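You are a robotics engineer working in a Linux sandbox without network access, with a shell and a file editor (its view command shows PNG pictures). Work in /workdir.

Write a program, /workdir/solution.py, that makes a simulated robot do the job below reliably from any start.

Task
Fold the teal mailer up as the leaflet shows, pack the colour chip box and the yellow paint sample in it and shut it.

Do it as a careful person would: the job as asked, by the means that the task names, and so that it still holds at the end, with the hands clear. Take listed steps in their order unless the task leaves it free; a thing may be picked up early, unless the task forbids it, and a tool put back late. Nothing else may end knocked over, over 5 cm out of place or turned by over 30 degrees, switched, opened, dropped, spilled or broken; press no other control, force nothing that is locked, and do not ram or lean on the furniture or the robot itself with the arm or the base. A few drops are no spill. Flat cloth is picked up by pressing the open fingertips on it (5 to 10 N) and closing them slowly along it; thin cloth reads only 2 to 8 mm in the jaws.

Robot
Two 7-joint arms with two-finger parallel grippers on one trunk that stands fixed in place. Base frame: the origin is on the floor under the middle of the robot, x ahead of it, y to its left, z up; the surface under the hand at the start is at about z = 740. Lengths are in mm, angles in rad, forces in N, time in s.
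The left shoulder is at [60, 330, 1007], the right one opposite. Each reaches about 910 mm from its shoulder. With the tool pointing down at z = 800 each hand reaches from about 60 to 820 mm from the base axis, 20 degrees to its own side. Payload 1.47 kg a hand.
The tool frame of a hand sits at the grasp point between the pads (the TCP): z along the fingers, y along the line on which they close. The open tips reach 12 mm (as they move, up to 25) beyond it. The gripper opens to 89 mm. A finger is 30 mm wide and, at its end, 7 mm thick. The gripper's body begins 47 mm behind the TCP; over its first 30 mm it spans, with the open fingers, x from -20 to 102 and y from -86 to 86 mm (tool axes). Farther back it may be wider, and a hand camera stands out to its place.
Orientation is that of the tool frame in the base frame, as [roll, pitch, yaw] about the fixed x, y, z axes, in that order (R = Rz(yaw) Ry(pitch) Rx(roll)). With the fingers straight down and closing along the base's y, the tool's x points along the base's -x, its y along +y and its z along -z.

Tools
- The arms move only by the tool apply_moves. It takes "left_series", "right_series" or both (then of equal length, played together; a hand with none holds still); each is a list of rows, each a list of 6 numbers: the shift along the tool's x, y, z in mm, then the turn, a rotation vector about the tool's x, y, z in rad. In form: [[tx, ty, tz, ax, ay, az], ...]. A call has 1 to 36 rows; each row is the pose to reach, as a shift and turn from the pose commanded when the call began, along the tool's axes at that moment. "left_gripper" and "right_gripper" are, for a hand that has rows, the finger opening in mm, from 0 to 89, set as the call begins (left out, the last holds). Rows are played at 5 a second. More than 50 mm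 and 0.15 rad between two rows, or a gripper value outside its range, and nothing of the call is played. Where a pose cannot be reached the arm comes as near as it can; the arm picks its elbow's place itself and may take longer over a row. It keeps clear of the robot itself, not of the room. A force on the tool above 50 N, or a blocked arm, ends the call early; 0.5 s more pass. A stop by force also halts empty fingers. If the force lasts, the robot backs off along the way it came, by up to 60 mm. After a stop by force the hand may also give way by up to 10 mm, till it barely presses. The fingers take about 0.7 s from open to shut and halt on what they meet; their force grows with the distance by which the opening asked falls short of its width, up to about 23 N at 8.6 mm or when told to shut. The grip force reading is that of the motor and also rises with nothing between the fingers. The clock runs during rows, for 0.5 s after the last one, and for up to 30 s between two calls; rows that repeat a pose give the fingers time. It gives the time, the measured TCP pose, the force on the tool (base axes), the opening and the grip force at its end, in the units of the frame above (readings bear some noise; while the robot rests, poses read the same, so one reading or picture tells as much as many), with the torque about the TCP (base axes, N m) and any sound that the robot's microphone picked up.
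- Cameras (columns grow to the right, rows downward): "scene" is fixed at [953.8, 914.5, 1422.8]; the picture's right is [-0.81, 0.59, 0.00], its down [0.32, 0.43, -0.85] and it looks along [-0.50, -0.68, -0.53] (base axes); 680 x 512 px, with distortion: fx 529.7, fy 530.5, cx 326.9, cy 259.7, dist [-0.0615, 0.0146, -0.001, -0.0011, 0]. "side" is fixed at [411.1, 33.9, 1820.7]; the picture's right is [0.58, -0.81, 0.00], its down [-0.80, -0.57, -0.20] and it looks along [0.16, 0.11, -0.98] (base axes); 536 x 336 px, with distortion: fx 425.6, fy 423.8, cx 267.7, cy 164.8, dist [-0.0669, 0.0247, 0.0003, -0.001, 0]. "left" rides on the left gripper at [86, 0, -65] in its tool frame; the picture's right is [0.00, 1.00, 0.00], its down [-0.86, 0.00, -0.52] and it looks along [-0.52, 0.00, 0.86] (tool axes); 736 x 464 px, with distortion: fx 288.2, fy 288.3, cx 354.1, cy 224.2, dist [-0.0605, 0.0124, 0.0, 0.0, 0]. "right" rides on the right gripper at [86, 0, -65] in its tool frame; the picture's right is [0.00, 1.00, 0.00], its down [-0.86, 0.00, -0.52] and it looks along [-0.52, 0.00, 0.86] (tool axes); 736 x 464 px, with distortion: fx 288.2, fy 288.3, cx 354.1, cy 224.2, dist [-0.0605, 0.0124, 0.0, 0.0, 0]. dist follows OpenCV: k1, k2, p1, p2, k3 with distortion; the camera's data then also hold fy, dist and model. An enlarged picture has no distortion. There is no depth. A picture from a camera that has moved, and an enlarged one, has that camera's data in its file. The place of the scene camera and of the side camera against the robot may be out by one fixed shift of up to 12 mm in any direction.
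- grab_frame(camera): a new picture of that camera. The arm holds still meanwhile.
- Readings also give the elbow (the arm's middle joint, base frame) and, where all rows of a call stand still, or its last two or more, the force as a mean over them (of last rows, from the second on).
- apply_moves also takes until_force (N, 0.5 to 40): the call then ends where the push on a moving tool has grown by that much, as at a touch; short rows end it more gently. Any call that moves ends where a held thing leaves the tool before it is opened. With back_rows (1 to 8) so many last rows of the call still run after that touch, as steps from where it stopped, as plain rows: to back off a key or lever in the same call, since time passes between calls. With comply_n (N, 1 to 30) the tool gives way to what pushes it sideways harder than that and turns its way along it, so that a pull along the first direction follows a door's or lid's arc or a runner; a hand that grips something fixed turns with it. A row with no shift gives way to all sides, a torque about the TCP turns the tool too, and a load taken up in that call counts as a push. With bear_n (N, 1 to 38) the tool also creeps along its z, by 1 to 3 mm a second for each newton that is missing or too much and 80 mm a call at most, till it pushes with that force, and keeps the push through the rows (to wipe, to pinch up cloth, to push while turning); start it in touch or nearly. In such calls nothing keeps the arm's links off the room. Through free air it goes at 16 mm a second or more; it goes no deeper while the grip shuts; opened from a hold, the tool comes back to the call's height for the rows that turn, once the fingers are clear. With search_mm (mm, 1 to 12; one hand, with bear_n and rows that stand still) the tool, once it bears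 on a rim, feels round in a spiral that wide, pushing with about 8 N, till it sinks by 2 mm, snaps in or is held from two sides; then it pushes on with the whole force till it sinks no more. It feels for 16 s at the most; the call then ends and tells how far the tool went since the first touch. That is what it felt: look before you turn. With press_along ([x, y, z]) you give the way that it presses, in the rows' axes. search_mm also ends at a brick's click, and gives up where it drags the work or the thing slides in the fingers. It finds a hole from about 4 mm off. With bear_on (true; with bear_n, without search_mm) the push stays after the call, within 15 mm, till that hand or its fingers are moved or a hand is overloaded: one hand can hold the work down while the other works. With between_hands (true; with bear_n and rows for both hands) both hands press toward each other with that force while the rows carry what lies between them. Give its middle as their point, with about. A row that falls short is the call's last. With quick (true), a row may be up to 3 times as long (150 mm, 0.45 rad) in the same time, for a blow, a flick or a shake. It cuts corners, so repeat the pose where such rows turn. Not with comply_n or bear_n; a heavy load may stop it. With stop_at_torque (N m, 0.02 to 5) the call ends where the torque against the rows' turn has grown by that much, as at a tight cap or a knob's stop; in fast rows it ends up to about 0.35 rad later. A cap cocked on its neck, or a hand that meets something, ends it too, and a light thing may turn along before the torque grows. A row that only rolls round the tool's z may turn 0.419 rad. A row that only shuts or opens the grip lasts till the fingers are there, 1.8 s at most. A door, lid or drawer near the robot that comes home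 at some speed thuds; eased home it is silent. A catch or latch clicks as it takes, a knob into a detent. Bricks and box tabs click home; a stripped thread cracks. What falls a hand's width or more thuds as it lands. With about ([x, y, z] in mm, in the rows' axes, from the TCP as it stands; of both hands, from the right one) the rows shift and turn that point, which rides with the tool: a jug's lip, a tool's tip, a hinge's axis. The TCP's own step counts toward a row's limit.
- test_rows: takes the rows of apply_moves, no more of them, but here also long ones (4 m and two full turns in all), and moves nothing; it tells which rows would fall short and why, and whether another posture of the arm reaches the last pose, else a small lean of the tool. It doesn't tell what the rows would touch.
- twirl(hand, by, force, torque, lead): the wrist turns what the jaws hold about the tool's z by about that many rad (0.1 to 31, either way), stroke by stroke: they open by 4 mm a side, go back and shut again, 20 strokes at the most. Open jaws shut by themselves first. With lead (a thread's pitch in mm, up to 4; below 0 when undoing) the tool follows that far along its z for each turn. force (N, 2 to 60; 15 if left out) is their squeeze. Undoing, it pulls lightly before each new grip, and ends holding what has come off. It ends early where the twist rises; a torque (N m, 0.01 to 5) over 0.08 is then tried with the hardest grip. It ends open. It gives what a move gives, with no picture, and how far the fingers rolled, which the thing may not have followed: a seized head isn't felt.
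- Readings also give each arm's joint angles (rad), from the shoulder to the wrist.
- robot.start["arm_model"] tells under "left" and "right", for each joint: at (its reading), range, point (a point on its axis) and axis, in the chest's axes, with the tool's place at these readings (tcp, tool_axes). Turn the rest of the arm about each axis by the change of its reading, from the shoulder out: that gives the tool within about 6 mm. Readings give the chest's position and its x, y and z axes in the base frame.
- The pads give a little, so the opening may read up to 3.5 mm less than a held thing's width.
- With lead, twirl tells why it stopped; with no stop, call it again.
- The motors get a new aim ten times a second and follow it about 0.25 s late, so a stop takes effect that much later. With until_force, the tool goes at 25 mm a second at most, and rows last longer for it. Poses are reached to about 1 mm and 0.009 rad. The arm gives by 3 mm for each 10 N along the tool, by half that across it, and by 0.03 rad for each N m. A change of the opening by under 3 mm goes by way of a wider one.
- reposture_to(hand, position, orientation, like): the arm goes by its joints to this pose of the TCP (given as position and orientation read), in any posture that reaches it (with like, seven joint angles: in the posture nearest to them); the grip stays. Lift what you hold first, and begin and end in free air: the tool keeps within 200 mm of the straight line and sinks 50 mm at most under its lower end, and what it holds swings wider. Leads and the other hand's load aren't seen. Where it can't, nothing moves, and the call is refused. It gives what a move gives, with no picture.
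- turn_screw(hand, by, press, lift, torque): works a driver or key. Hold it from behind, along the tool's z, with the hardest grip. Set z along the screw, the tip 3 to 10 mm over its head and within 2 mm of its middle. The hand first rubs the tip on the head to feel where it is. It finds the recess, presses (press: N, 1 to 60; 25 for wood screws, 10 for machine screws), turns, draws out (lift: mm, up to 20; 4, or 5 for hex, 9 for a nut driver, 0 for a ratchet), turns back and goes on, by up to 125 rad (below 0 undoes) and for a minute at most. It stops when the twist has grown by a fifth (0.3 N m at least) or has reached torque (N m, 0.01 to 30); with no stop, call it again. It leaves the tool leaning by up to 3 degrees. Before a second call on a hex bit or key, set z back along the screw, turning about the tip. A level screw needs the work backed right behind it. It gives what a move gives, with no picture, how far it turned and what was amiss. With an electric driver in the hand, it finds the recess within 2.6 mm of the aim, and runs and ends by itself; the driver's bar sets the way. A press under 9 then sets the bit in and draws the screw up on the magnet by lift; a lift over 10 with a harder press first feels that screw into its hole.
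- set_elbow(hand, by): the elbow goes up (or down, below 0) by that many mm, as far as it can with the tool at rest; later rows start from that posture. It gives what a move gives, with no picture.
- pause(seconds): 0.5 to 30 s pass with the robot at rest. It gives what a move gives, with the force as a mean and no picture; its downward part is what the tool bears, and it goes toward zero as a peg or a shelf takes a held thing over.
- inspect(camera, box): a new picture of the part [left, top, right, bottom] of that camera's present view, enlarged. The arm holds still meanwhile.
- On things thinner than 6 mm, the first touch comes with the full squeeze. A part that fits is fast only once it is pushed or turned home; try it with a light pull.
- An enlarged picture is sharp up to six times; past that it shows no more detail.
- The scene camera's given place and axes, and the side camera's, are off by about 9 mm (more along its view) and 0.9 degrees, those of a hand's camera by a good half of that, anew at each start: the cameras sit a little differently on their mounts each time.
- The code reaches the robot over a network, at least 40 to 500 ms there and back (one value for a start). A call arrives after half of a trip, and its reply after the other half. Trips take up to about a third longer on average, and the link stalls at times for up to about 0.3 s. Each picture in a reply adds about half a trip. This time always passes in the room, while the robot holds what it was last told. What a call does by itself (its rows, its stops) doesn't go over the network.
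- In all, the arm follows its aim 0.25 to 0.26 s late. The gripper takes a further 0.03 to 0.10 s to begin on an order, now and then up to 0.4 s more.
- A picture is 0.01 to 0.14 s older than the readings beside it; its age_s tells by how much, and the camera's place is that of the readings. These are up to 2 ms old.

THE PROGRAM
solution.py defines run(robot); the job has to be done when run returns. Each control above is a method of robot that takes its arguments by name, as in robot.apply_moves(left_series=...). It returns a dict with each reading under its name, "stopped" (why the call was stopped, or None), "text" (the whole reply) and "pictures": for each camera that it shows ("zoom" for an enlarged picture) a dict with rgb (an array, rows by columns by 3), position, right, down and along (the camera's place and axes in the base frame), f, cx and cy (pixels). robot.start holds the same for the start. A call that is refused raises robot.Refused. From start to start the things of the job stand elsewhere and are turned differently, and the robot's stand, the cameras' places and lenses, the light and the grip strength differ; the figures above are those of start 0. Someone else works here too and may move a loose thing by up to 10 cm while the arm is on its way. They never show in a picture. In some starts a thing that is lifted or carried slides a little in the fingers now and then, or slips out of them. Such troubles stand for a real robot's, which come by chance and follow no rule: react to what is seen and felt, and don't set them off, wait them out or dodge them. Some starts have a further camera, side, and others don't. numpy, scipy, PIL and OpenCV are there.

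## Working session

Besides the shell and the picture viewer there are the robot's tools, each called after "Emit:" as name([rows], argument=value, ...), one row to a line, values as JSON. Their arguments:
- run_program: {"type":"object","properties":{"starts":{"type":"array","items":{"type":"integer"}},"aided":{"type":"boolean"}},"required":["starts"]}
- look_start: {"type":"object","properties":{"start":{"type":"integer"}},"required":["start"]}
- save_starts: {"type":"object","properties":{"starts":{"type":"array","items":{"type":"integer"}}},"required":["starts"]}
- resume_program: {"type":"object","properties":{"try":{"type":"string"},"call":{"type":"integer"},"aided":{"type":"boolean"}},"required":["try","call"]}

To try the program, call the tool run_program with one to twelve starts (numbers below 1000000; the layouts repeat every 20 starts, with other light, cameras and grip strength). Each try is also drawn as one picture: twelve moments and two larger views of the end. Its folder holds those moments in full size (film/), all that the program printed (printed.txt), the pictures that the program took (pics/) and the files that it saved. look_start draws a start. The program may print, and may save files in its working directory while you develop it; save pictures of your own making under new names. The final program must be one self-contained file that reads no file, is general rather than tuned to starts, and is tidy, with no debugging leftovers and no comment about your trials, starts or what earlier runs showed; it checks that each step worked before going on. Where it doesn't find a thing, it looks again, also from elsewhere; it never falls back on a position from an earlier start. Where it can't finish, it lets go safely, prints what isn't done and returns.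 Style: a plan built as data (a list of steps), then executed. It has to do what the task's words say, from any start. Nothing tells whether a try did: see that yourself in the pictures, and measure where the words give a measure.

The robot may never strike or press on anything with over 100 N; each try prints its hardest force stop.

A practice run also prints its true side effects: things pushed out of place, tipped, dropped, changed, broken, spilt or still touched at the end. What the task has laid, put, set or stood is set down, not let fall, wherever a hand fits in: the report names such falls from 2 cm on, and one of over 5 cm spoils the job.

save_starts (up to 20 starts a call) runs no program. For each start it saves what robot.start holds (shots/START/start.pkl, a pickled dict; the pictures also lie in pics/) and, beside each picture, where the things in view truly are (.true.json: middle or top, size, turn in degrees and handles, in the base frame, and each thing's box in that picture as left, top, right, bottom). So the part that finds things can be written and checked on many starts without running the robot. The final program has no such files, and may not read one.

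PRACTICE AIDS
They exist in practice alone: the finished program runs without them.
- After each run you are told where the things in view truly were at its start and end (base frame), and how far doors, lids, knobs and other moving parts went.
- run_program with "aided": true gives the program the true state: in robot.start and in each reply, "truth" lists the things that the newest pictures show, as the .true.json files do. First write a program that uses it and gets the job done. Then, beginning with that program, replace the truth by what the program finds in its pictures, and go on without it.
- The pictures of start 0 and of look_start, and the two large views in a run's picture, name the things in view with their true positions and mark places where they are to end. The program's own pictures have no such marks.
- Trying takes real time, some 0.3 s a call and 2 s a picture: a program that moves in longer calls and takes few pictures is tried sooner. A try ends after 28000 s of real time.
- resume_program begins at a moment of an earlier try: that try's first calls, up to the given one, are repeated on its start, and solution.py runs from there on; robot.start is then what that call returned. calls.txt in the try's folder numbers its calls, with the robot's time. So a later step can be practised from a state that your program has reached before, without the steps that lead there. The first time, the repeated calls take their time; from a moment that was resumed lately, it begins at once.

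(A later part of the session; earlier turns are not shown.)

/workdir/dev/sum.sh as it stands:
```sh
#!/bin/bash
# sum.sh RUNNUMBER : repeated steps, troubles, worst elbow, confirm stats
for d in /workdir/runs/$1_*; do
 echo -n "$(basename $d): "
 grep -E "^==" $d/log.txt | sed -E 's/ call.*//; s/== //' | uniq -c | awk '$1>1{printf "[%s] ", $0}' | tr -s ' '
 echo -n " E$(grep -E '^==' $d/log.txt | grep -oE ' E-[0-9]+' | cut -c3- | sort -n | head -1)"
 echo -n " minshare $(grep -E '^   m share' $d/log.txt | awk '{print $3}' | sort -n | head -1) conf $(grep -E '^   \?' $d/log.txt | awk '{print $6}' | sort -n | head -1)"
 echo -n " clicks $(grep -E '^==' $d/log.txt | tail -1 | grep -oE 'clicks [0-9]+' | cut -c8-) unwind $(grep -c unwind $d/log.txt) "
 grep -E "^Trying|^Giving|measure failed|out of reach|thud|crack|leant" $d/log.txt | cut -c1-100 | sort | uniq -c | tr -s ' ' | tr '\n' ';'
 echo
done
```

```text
truly, at the start (base frame, mm): teal mailer middle [494.0, -58.0, 741.0], turned -80.0 degrees; colour chip box middle [581.0, -314.0, 748.0], turned 87.0 degrees; teal mailer inside top [498.0, -57.0, 743.0], turned -80.0 degrees; yellow paint sample middle [671.0, 165.0, 750.0], turned -60.0 degrees; teal mailer left wall top middle [468.0, 86.0, 741.0], turned to -0.0 degrees (shut 90.0, open 0.0); teal mailer left inner wall middle [462.0, 117.0, 741.0], turned to -0.0 degrees (shut 90.0, open 0.0); teal mailer left outer wall middle [474.0, 53.0, 741.0], turned to -0.0 degrees (shut 90.0, open 0.0); teal mailer left back ear middle [554.0, 57.0, 741.0], turned to 0.0 degrees (shut 90.0, open 0.0); teal mailer left front ear middle [397.0, 28.0, 741.0], turned to -0.0 degrees (shut 90.0, open 0.0); teal mailer left lid wing middle [635.0, 63.0, 741.0], turned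 to 0.0 degrees (shut 90.0, open 0.0); teal mailer back wall middle [574.0, -43.0, 741.0], turned to -0.0 degrees (shut 90.0, open 0.0); teal mailer right front ear middle [435.0, -173.0, 741.0], turned to -0.0 degrees (shut 90.0, open 0.0); teal mailer front wall middle [415.0, -73.0, 741.0], turned to 0.0 degrees (shut 90.0, open 0.0); teal mailer lid middle [652.0, -29.0, 741.0], turned to -0.0 degrees (shut 90.0, open 0.0); teal mailer right wall top middle [521.0, -201.0, 741.0], turned to -0.0 degrees (shut 90.0, open 0.0); teal mailer right outer wall middle [515.0, -169.0, 741.0], turned to -0.0 degrees (shut 90.0, open 0.0)
truly, at the end (base frame, mm): teal mailer middle [528.0, 38.0, 741.0], turned 88.0 degrees; teal mailer left wall top middle [526.0, -43.0, 800.0], turned to 90.8 degrees (shut 90.0, open 0.0); teal mailer right wall top middle [531.0, 118.0, 800.0], turned to 90.9 degrees (shut 90.0, open 0.0); teal mailer left front ear middle [558.0, -44.0, 772.0], turned to 89.4 degrees (shut 90.0, open 0.0); teal mailer left outer wall middle [526.0, -46.0, 771.0], turned to 89.5 degrees (shut 90.0, open 0.0); teal mailer right front ear middle [563.0, 117.0, 772.0], turned to 89.4 degrees (shut 90.0, open 0.0); teal mailer right outer wall middle [531.0, 121.0, 771.0], turned to 89.5 degrees (shut 90.0, open 0.0); teal mailer left lid wing middle [525.0, -35.0, 777.0], turned to 89.0 degrees (shut 90.0, open 0.0); teal mailer left inner wall middle [526.0, -39.0, 772.0], turned to 88.5 degrees (shut 90.0, open 0.0); teal mailer right lid wing middle [529.0, 110.0, 777.0], turned to 89.2 degrees (shut 90.0, open 0.0); teal mailer right inner wall middle [530.0, 114.0, 772.0], turned to 88.4 degrees (shut 90.0, open 0.0); teal mailer lid middle [528.0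, 38.0, 798.0], turned to 91.3 degrees (shut 90.0, open 0.0); teal mailer front wall middle [583.0, 36.0, 770.0], turned to 83.8 degrees (shut 90.0, open 0.0); teal mailer tuck flap middle [577.0, 36.0, 770.0], turned to 88.1 degrees (shut 90.0, open 0.0); teal mailer back wall middle [477.0, 39.0, 771.0], turned to 91.3 degrees (shut 90.0, open 0.0); mailer leaflet middle [918.0, 34.0, 873.0], turned -96.0 degrees
truly, parts that move: teal mailer left wall top turns from 90 (shut) to 0 (open) degrees: -0 at the start, -0.9 to 97.6 on the way, 90.8 at the end; teal mailer left inner wall turns from 90 (shut) to 0 (open) degrees: -0 at the start, -0 to 108.6 on the way, 88.5 at the end; teal mailer left outer wall turns from 90 (shut) to 0 (open) degrees: -0 at the start, -0.4 to 90.4 on the way, 89.5 at the end; teal mailer left back ear turns from 90 (shut) to 0 (open) degrees: 0 at the start, -36.5 to 159.2 on the way, 89.5 at the end; teal mailer left front ear turns from 90 (shut) to 0 (open) degrees: -0 at the start, -17 to 165.1 on the way, 89.4 at the end; teal mailer left lid wing turns from 90 (shut) to 0 (open) degrees: 0 at the start, 0 to 167.4 on the way, 89 at the end; teal mailer back wall turns from 90 (shut) to 0 (open) degrees: -0 at the start, -0 to 151.6 on the way, 91.3 at the end; teal mailer right front ear turns from 90 (shut) to 0 (open) degrees: -0 at the start, -17 to 163.3 on the way, 89.4 at the end
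Trying to move the goods out of the way: the yellow paint sample is not square between the fingers.
The mailer is folded, packed and shut.

start 158: the program ran to its end; ended at 494 s after 268 calls; force stops 0; side effects: none; picture: runs/066_start158/film.png
truly, at the start (base frame, mm): teal mailer middle [608.0, -1.0, 741.0], turned 49.0 degrees; colour chip box middle [633.0, -284.0, 748.0], turned 77.0 degrees; teal mailer inside top [605.0, 2.0, 743.0], turned 49.0 degrees; yellow paint sample middle [592.0, 329.0, 750.0], turned 91.0 degrees; teal mailer tuck flap middle [430.0, 155.0, 741.0], turned to -0.0 degrees (shut 90.0, open 0.0); teal mailer lid middle [487.0, 105.0, 741.0], turned to -0.0 degrees (shut 90.0, open 0.0); teal mailer right lid wing middle [549.0, 176.0, 741.0], turned to 0.0 degrees (shut 90.0, open 0.0); teal mailer left lid wing middle [425.0, 35.0, 741.0], turned to 0.0 degrees (shut 90.0, open 0.0); teal mailer back wall middle [547.0, 53.0, 741.0], turned to -0.0 degrees (shut 90.0, open 0.0); teal mailer right back ear middle [616.0, 129.0, 741.0], turned to 0.0 degrees (shut 90.0, open 0.0); teal mailer left back ear middle [480.0, -25.0, 741.0], turned to 0.0 degrees (shut 90.0, open 0.0); teal mailer right outer wall middle [682.0, 84.0, 741.0], turned to -0.0 degrees (shut 90.0, open 0.0); teal mailer left outer wall middle [533.0, -85.0, 741.0], turned to -0.0 degrees (shut 90.0, open 0.0); teal mailer right wall top middle [704.0, 109.0, 741.0], turned to -0.0 degrees (shut 90.0, open 0.0); teal mailer left wall top middle [511.0, -110.0, 741.0], turned to -0.0 degrees (shut 90.0, open 0.0); teal mailer right inner wall middle [725.0, 133.0, 741.0], turned to -0.0 degrees (shut 90.0, open 0.0)
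truly, at the end (base frame, mm): teal mailer middle [531.0, 39.0, 741.0], turned 88.0 degrees; colour chip box middle [633.0, -284.0, 748.0], turned 77.0 degrees; teal mailer inside top [527.0, 39.0, 743.0], turned 88.0 degrees; yellow paint sample middle [641.0, 360.0, 750.0], turned 180.0 degrees; teal mailer right wall top middle [534.0, 158.0, 791.0], turned to 57.3 degrees (shut 90.0, open 0.0); teal mailer right inner wall middle [533.0, 131.0, 805.0], turned to 47.9 degrees (shut 90.0, open 0.0); teal mailer right lid wing middle [466.0, 134.0, 850.0], turned to 1.3 degrees (shut 90.0, open 0.0); teal mailer left inner wall middle [526.0, -139.0, 751.0], turned to 0.6 degrees (shut 90.0, open 0.0); teal mailer left lid wing middle [461.0, -53.0, 849.0], turned to 0.1 degrees (shut 90.0, open 0.0); teal mailer left wall top middle [527.0, -107.0, 747.0], turned to 1.0 degrees (shut 90.0, open 0.0); teal mailer right outer wall middle [533.0, 141.0, 764.0], turned to 50.7 degrees (shut 90.0, open 0.0); teal mailer left front ear middle [562.0, -45.0, 773.0], turned to 83.3 degrees (shut 90.0, open 0.0); teal mailer right front ear middle [567.0, 119.0, 773.0], turned to 86.3 degrees (shut 90.0, open 0.0); teal mailer left outer wall middle [528.0, -74.0, 744.0], turned to 5.0 degrees (shut 90.0, open 0.0); teal mailer right back ear middle [499.0, 122.0, 773.0], turned to 84.1 degrees (shut 90.0, open 0.0); teal mailer left back ear middle [495.0, -43.0, 773.0], turned to 83.1 degrees (shut 90.0, open 0.0)
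truly, parts that move: teal mailer tuck flap turns from 90 (shut) to 0 (open) degrees: -0 at the start, -0.1 to 2.8 on the way, 1.1 at the end; teal mailer lid turns from 90 (shut) to 0 (open) degrees: -0 at the start, -0.9 to 8.9 on the way, -0.3 at the end; teal mailer right lid wing turns from 90 (shut) to 0 (open) degrees: 0 at the start, 0 to 11.9 on the way, 1.3 at the end; teal mailer left lid wing turns from 90 (shut) to 0 (open) degrees: 0 at the start, 0 to 0.1 on the way, 0.1 at the end; teal mailer back wall turns from 90 (shut) to 0 (open) degrees: -0 at the start, -0 to 153.4 on the way, 81.7 at the end; teal mailer right back ear turns from 90 (shut) to 0 (open) degrees: 0 at the start, -43.3 to 161 on the way, 84.1 at the end; teal mailer left back ear turns from 90 (shut) to 0 (open) degrees: 0 at the start, -43.3 to 159.2 on the way, 83.1 at the end; teal mailer right outer wall turns from 90 (shut) to 0 (open) degrees: -0 at the start, -0 to 90.4 on the way, 50.7 at the end
Trying to roll in the left side wall: the rolled wall is not square between the fingers.
Trying to roll in the right side wall: a finger came down on the front wall.
Trying to roll in the right side wall: a finger came down on the front wall.
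Trying to roll in the right side wall: a finger came down on the front wall.
Trying to roll in the right side wall: a finger came down on the front wall.
Not done: roll in the right side wall; pack the yellow paint sample; make room beside it; pack the colour chip box; fold the lid's left wing; fold the lid's right wing; fold the tuck flap; shut the lid.
```

```bash
cd /workdir; dev/sum.sh 066 | cut -c1-230; for r in 066_start149 066_start158 066_start146; do echo "--- $r"; awk '/^== fold in the left/{p=1} p; /^== roll in the left/{if(p){getline; print; exit}}' runs/$r/log.txt | grep -v "elbow\|fly<\|clear_hands" | sed 's/\.0\b//g; s/, /,/g; s/ q6=[0-9.]*//g; s/ E-[0-9]*//; s/<roll_side_wall//; s/|.*//' | cut -c1-150; done
```

```text
066_start122:  E-398 minshare 0.69 conf 0.54 clicks 2 unwind 0 
066_start142: [ 2 move the goods out of the way] [ 2 pack the yellow paint sample]  E-421 minshare 0.68 conf 0.56 clicks 2 unwind 0  1 Trying to move the goods out of the way: the colour chip box is not square between the fingers.
066_start144:  E-368 minshare 0.67 conf 0.58 clicks 2 unwind 0 
066_start145: [ 2 pack the colour chip box]  E-505 minshare 0.76 conf 0.52 clicks 2 unwind 0  1 Trying to pack the colour chip box: it slipped out of the fingers.;
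066_start146:  E-404 minshare 0.71 conf 0.50 clicks 2 unwind 0 
066_start149:  E-391 minshare 0.65 conf 0.47 clicks 1 unwind 0  1 ! 522 measure failed, share 0.19; 1 ! 530 measure failed, share 0.09; 1 Giving up: the mailer is not to be seen.; 1 Trying to roll in the left side wall: the rolled
066_start152: [ 2 pack the colour chip box]  E-383 minshare 0.69 conf 0.55 clicks 2 unwind 0  1 Trying to pack the colour chip box: the colour chip box is not square between the fingers.;
066_start154:  E-522 minshare 0.67 conf 0.57 clicks 2 unwind 0 
066_start155:  E-398 minshare 0.74 conf 0.56 clicks 2 unwind 0 
066_start156:  E-393 minshare 0.67 conf 0.51 clicks 2 unwind 0 
066_start157: [ 2 move the goods out of the way] [ 2 roll in the left side wall]  E-470 minshare 0.71 conf 0.45 clicks 2 unwind 0  1 Trying to move the goods out of the way: the yellow paint sample is not square between the finger
066_start158: [ 4 roll in the right side wall]  E-365 minshare 0.70 conf 0.61 clicks 0 unwind 0  1 Trying to roll in the left side wall: the rolled wall is not square between the fingers.; 4 Trying to roll in the right side wall: 
--- 066_start149
== fold in the left ears call 180 t=323 cpu=26 clicks 0 M(527.6,38.7,88.2) FW=85 BW=76 Lfe=82 Lbe=82 Rfe=89 Rbe=81 
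   true M(530,40,88.2) Lfe=86 Lbe=83 Rfe=86 FW=84 Rbe=81 BW=76 
  183 hold_front_wall R[-38.5,-54.9,31] F[0.2,-0.1,0.2] w40.1
  184 take<hold_front_wall R[-38.3,-54.8,30.5] F[-0,0.1,0.1] w2.7
  185 hold_front_wall R[-38.9,-51.8,31.1] F[0.1,0.3,0.7] w2.7
  186 carry_mailer<hold_front_wall R[-35.2,-65.7,30.9] F[-0.9,-0.1,0.6] w2.7
   ? 187 hold_front_wall left share 0.76 moved(2.7,1.4,-0.5) seen err(1.7,1.4,-0.5) believed err(-1,0,0) cpu 0.4
  188 square_back_wall L[102.1,104.7,95.2] F[-1.4,0.1,-0.3] w0.4
  189 square_back_wall L[102.4,49.9,95.2] F[-0,2.3,0.6] w0.4 R[-39.1,-52.6,30.5] F[-0.7,-2.6,-0.1] w3.1
  190 square_back_wall L[102.8,82.7,95.1] F[-0.6,0.6,-0.1] w0.4
  191 square_back_wall L[165.2,0.5,93.9] F[-0.1,-0.1,-0.8] w0.4
  192 raise_flat_side_wall L[251.1,-6.8,52.5] F[-0.4,0.2,0.6] w53.8
  193 raise_flat_side_wall R[-51.5,-51.2,45.2] F[-0.9,-0.2,0.9] w2.9
  194 raise_flat_side_wall L[187.1,-8.2,35.8] F[-0,0.9,-0.3] w53.8
  195 raise_flat_side_wall R[-38.2,-52.5,31.7] F[-0.3,-0.1,1.6] w2.9
  196 raise_flat_side_wall L[109,-7.2,83.6] F[0.9,0.6,-0.2] w53.8
   ? 197 raise_flat_side_wall left share 0.61 moved(0.9,1.8,-0.5) seen err(-1.1,2.8,-0.5) believed err(-2,1,0) cpu 0.6
  198 raise_flat_side_wall L[67.4,-7.9,67.9] F[2.4,0.3,0.5] w53.8
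  199 close_side_wall L[62.2,-7.4,50.1] F[-0.2,-0.8,1.7] w53.9
  200 close_side_wall L[63.9,-7.2,42.4] F[0.3,-0.3,2.5] w53.9
  201 close_side_wall L[65.5,-7.7,36.3] F[-0.5,-0,1.3] w48.3
  202 close_side_wall L[67.6,-7.8,32.3] F[-1.2,0.4,1.5] w42.6 R[-37.9,-52.2,31.2] F[2.1,0.4,-1.6] w2.9
  203 close_side_wall L[69.9,-7.1,28] F[-0.3,-0.2,1.4] w37.9
  204 close_side_wall L[70.8,-6.8,18.2] F[-0.9,0.4,2.3] w34 R[-38.2,-52.3,31.2] F[0.2,0.6,-2.5] w2.9
  205 close_side_wall L[71.8,28.5,28] F[-0.7,-0.6,1.7] w34
  206 close_side_wall L[74.9,28.9,27.1] F[-0.5,0,0.5] w24.5
  207 close_side_wall L[77.4,28.8,27.5] F[-0,0.8,0.9] w20.2
  208 close_side_wall L[79,29.3,27.1] F[0.1,0.3,2.1] w15.7
Trying to roll in the left side wall: the rolled wall is not square between the fingers.
   m share 0.73 err(-1.2,2.5,-0.3) cpu 3.4 Lfe-12 Lbe-22 Lh2-27 Lh3-100 Rfe+7
== roll in the left side wall call 220 t=388 cpu=32 clicks 0 M(538.5,40.8,89.7) FW=90 BW=84 Lfe=90 Lbe=90 Lh1=90 Lh2=90 Lh3=90 Rfe=93 Rbe=81 Rh1=5 
   true M(541,42,90) Lh3=106 Lh2=70 Lh1=90 Lfe=90 Lbe=89 Rfe=86 Rh1=5 FW=90 Rbe=80 BW=83 
--- 066_start158
== fold in the left ears call 157 t=298 cpu=24 clicks 0 M(531.9,37.8,90.1) FW=82 BW=77 Lfe=86 Lbe=85 Rfe=87 Rbe=84 
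   true M(534,39,90) BW=76 Lbe=84 Rbe=83 Lfe=86 FW=80 Rfe=84 
  160 hold_front_wall R[-37.9,-56.6,31.6] F[0.4,0.2,0.2] w39.9
  161 take<hold_front_wall R[-38,-56.6,31] F[-0.1,-0.1,0] w2.8
  162 hold_front_wall R[-37.2,-50.8,31.8] F[1.3,-0.3,-0.3] w2.8
   ? 163 hold_front_wall left share 0.78 moved(1.7,2.1,-0.2) seen err(0.5,1.2,-0.1) believed err(-1.2,-0.9,0.1) cpu 0.7
  164 square_back_wall L[100.1,105.7,96.9] F[-1,-1,0.2] w0
  165 square_back_wall L[101.4,49.7,96.3] F[-0.8,2.2,1.2] w0
  166 square_back_wall L[100.9,81.4,95.6] F[-0.1,-0.2,-0.2] w0
  167 square_back_wall L[163.4,-0.5,95.6] F[-0,-0.3,0.7] w0
  168 raise_flat_side_wall L[248.3,-10.2,55.1] F[-0.1,-0.1,0.2] w53.7
  169 raise_flat_side_wall R[-50.2,-51.4,45.8] F[-0.1,-0.3,0.7] w2.8
  170 raise_flat_side_wall L[185.5,-7.3,36.3] F[-0.2,-0.9,-0.5] w53.7
  171 raise_flat_side_wall R[-38.1,-51.4,32.8] F[0.1,-1.3,0.2] w2.8
  172 raise_flat_side_wall L[109.5,-8.7,84.4] F[1.1,0.6,-0.4] w53.7
   ? 173 raise_flat_side_wall left share 0.61 moved(-0.7,2.2,-0.5) seen err(-1.8,1.3,-0.4) believed err(-1.2,-0.9,0.1) cpu 0.5
  174 raise_flat_side_wall L[67.4,-8.5,69.7] F[1.3,1,0.6] w54.3
  175 close_side_wall L[61.7,-8.2,52.7] F[0.6,-0.5,1.1] w54.3
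  176 close_side_wall L[63.1,-7.4,43.3] F[-0,-1.5,2.1] w53.3
  177 close_side_wall L[64.9,-7.9,37.7] F[-0.6,0.9,1.9] w48.4
  178 close_side_wall L[67.5,-7.5,32.8] F[-1.5,0.9,1.4] w42.8
  179 close_side_wall L[69.8,-7.7,28.9] F[-0.2,-0.3,2] w36
  180 close_side_wall L[69.5,-7.4,19.7] F[-0.3,-0.4,1] w34.4
  181 close_side_wall L[69.7,28.6,28.8] F[-0.6,-0.9,1.5] w34.4
  182 close_side_wall L[73.9,29,27.9] F[1,0.1,0.8] w23.8
  183 close_side_wall L[75.9,29.3,28.1] F[0.5,0.7,1.7] w20.8
  184 close_side_wall L[77.7,29,28] F[1,1.3,2.5] w16.7
Trying to roll in the left side wall: the rolled wall is not square between the fingers.
   ! 186 stopped in row 4 (left hand): the held thing left the tool; the commanded pose is now the measured one
   m share 0.73 err(-1.3,1.5,0.1) cpu 3.2 Lbe-15 Lh1+49 Lh2-22 Lh3-36
== roll in the left side wall call 196 t=367 cpu=30 clicks 0 M(529.5,36.8,88.3) FW=84 BW=82 Lfe=90 Lbe=90 Lh1=90 Lh2=90 Lh3=90 Rfe=88 Rbe=87 Rh1=5 
   true M(531,38,88.2) BW=82 Lbe=84 Rbe=83 Lh1=50 Rh1=5 Lh2=57 Lh3=48 Lfe=86 FW=80 Rfe=83 
--- 066_start146
== fold in the left ears call 159 t=318 cpu=26 clicks 0 M(532.7,40.1,89.7) FW=84 BW=76 Lfe=90 Lbe=85 Rfe=87 Rbe=82 
   true M(534,40,89.3) Rbe=82 Rfe=86 BW=75 FW=83 Lbe=84 Lfe=85 
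  162 hold_front_wall R[-38.1,-54.8,31.5] F[-0.9,0.4,-0.3] w39.8
  163 take<hold_front_wall R[-38.2,-54.9,31] F[0,0.2,0.1] w3
  164 hold_front_wall R[-38,-51.2,30.9] F[-0.1,0.3,-0.1] w3
   ? 165 hold_front_wall left share 0.81 moved(0.2,1.2,-0.1) seen err(0.3,0.4,0) believed err(0.1,-0.7,0.1) cpu 0.5
  166 square_back_wall L[102.7,105.4,94.7] F[0.3,0.7,-0.3] w0
  167 square_back_wall L[102.3,50.3,94.6] F[0.4,2.1,0.6] w0
  168 square_back_wall L[102.3,82,95.3] F[-0.2,0.9,0.2] w0
  169 square_back_wall L[164.8,-0.7,95.2] F[-0,0.4,-0.1] w0
  170 raise_flat_side_wall L[250.2,-7.6,52.8] F[0.2,0,0.1] w54.5
  171 raise_flat_side_wall R[-51.5,-51.6,45.6] F[0.1,0.4,1.1] w2.8
  172 raise_flat_side_wall L[187.8,-8,36.5] F[0.4,-0.2,0.1] w54.5
  173 raise_flat_side_wall R[-38.3,-52.4,32.2] F[-0.9,-1.9,0.6] w2.8
  174 raise_flat_side_wall L[109.8,-8,84.5] F[0.3,0.6,0.1] w54.1
   ? 175 raise_flat_side_wall left share 0.62 moved(-1.3,2.1,-0.3) seen err(-1.3,2.3,-0.2) believed err(0.1,0.3,0.1) cpu 0.7
  176 raise_flat_side_wall L[67.3,-8.2,67.5] F[2.1,-0.7,2.6] w54.3
  177 close_side_wall L[61.6,-7.8,50.5] F[1.3,0.1,1.4] w54.3
  178 close_side_wall L[62.9,-7.7,43.1] F[-0.4,0.1,1.2] w53.8
  179 close_side_wall L[65.4,-7.9,36.7] F[-1.2,0.2,2.4] w48.3
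  180 close_side_wall L[67.6,-7.9,32.7] F[-0.9,0.5,2.5] w43.6
  181 close_side_wall L[69.8,-7.6,29] F[-1.1,0.3,1] w37.8
  182 close_side_wall L[69.7,-7.9,19.9] F[-1.8,1.2,1.5] w33.8
  183 close_side_wall L[70.9,28,28.5] F[-1.7,-1.1,1.2] w34.4
  184 close_side_wall L[74.2,28.1,27.7] F[-1.7,-0.2,-0.1] w24
  185 close_side_wall L[77.1,28.9,27.8] F[-2.5,0.2,1.9] w18.9 R[-36.7,-51.5,31.1] F[2.7,0,-0.8] w2.9
  186 close_side_wall L[79.9,28.1,28.6] F[-0.5,-0.5,2.7] w9.5
   ! 187 heard: click
  187 seat_side_wall L[79.8,27.3,22.4] F[0.2,1.2,10.6] w9.5
  188 seat_side_wall L[80.1,27.1,20.1] F[0.2,2.3,13.2] w9.5
  189 seat_side_wall L[79.6,26.5,18.5] F[2.1,3.9,18.5] w9.5
  190 seat_side_wall L[79.6,27.1,18.6] F[0.2,-0.5,5.4] w16.1
  191 seat_side_wall L[149.4,-20.3,130] F[0.9,-0.2,0.1] w30.1
  192 let_go<release_front_wall R[-37.9,-51.8,31.1] F[-0,-0,-0.1] w29.9
  193 release_front_wall R[-67.4,-51.1,94.5] F[-0.2,-0.2,0.2] w29.9
   m share 0.83 err(-0.7,1.3,0.3) cpu 3.2 Lbe-7 Lh2+7
== roll in the left side wall call 199 t=390 cpu=32 clicks 1 M(531.7,39.3,89.9) FW=91 BW=85 Lfe=90 Lbe=90 Lh1=90 Lh2=90 Lh3=90 Rfe=90 Rbe=83 Rh1=7 
   true M(533,40,89.6) Rh1=6 Rbe=82 Rfe=86 BW=85 FW=90 Lbe=89 Lh1=90 Lfe=89 Lh2=91 Lh3=88 
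```

```bash
cd /workdir; wc -l dev/f/*.py; ls runs | tail -20
```

```text
  120 dev/f/10_base.py
  217 dev/f/20_arms.py
   76 dev/f/30_model.py
  311 dev/f/40_eyes.py
  112 dev/f/50_job.py
  679 dev/f/60_steps.py
   78 dev/f/70_plan.py
 1593 total
061_start125
061_start127
061_start128
061_start130
061_start131
061_start133
061_start140
061_start143
066_start122
066_start142
066_start144
066_start145
066_start146
066_start149
066_start152
066_start154
066_start155
066_start156
066_start157
066_start158
```

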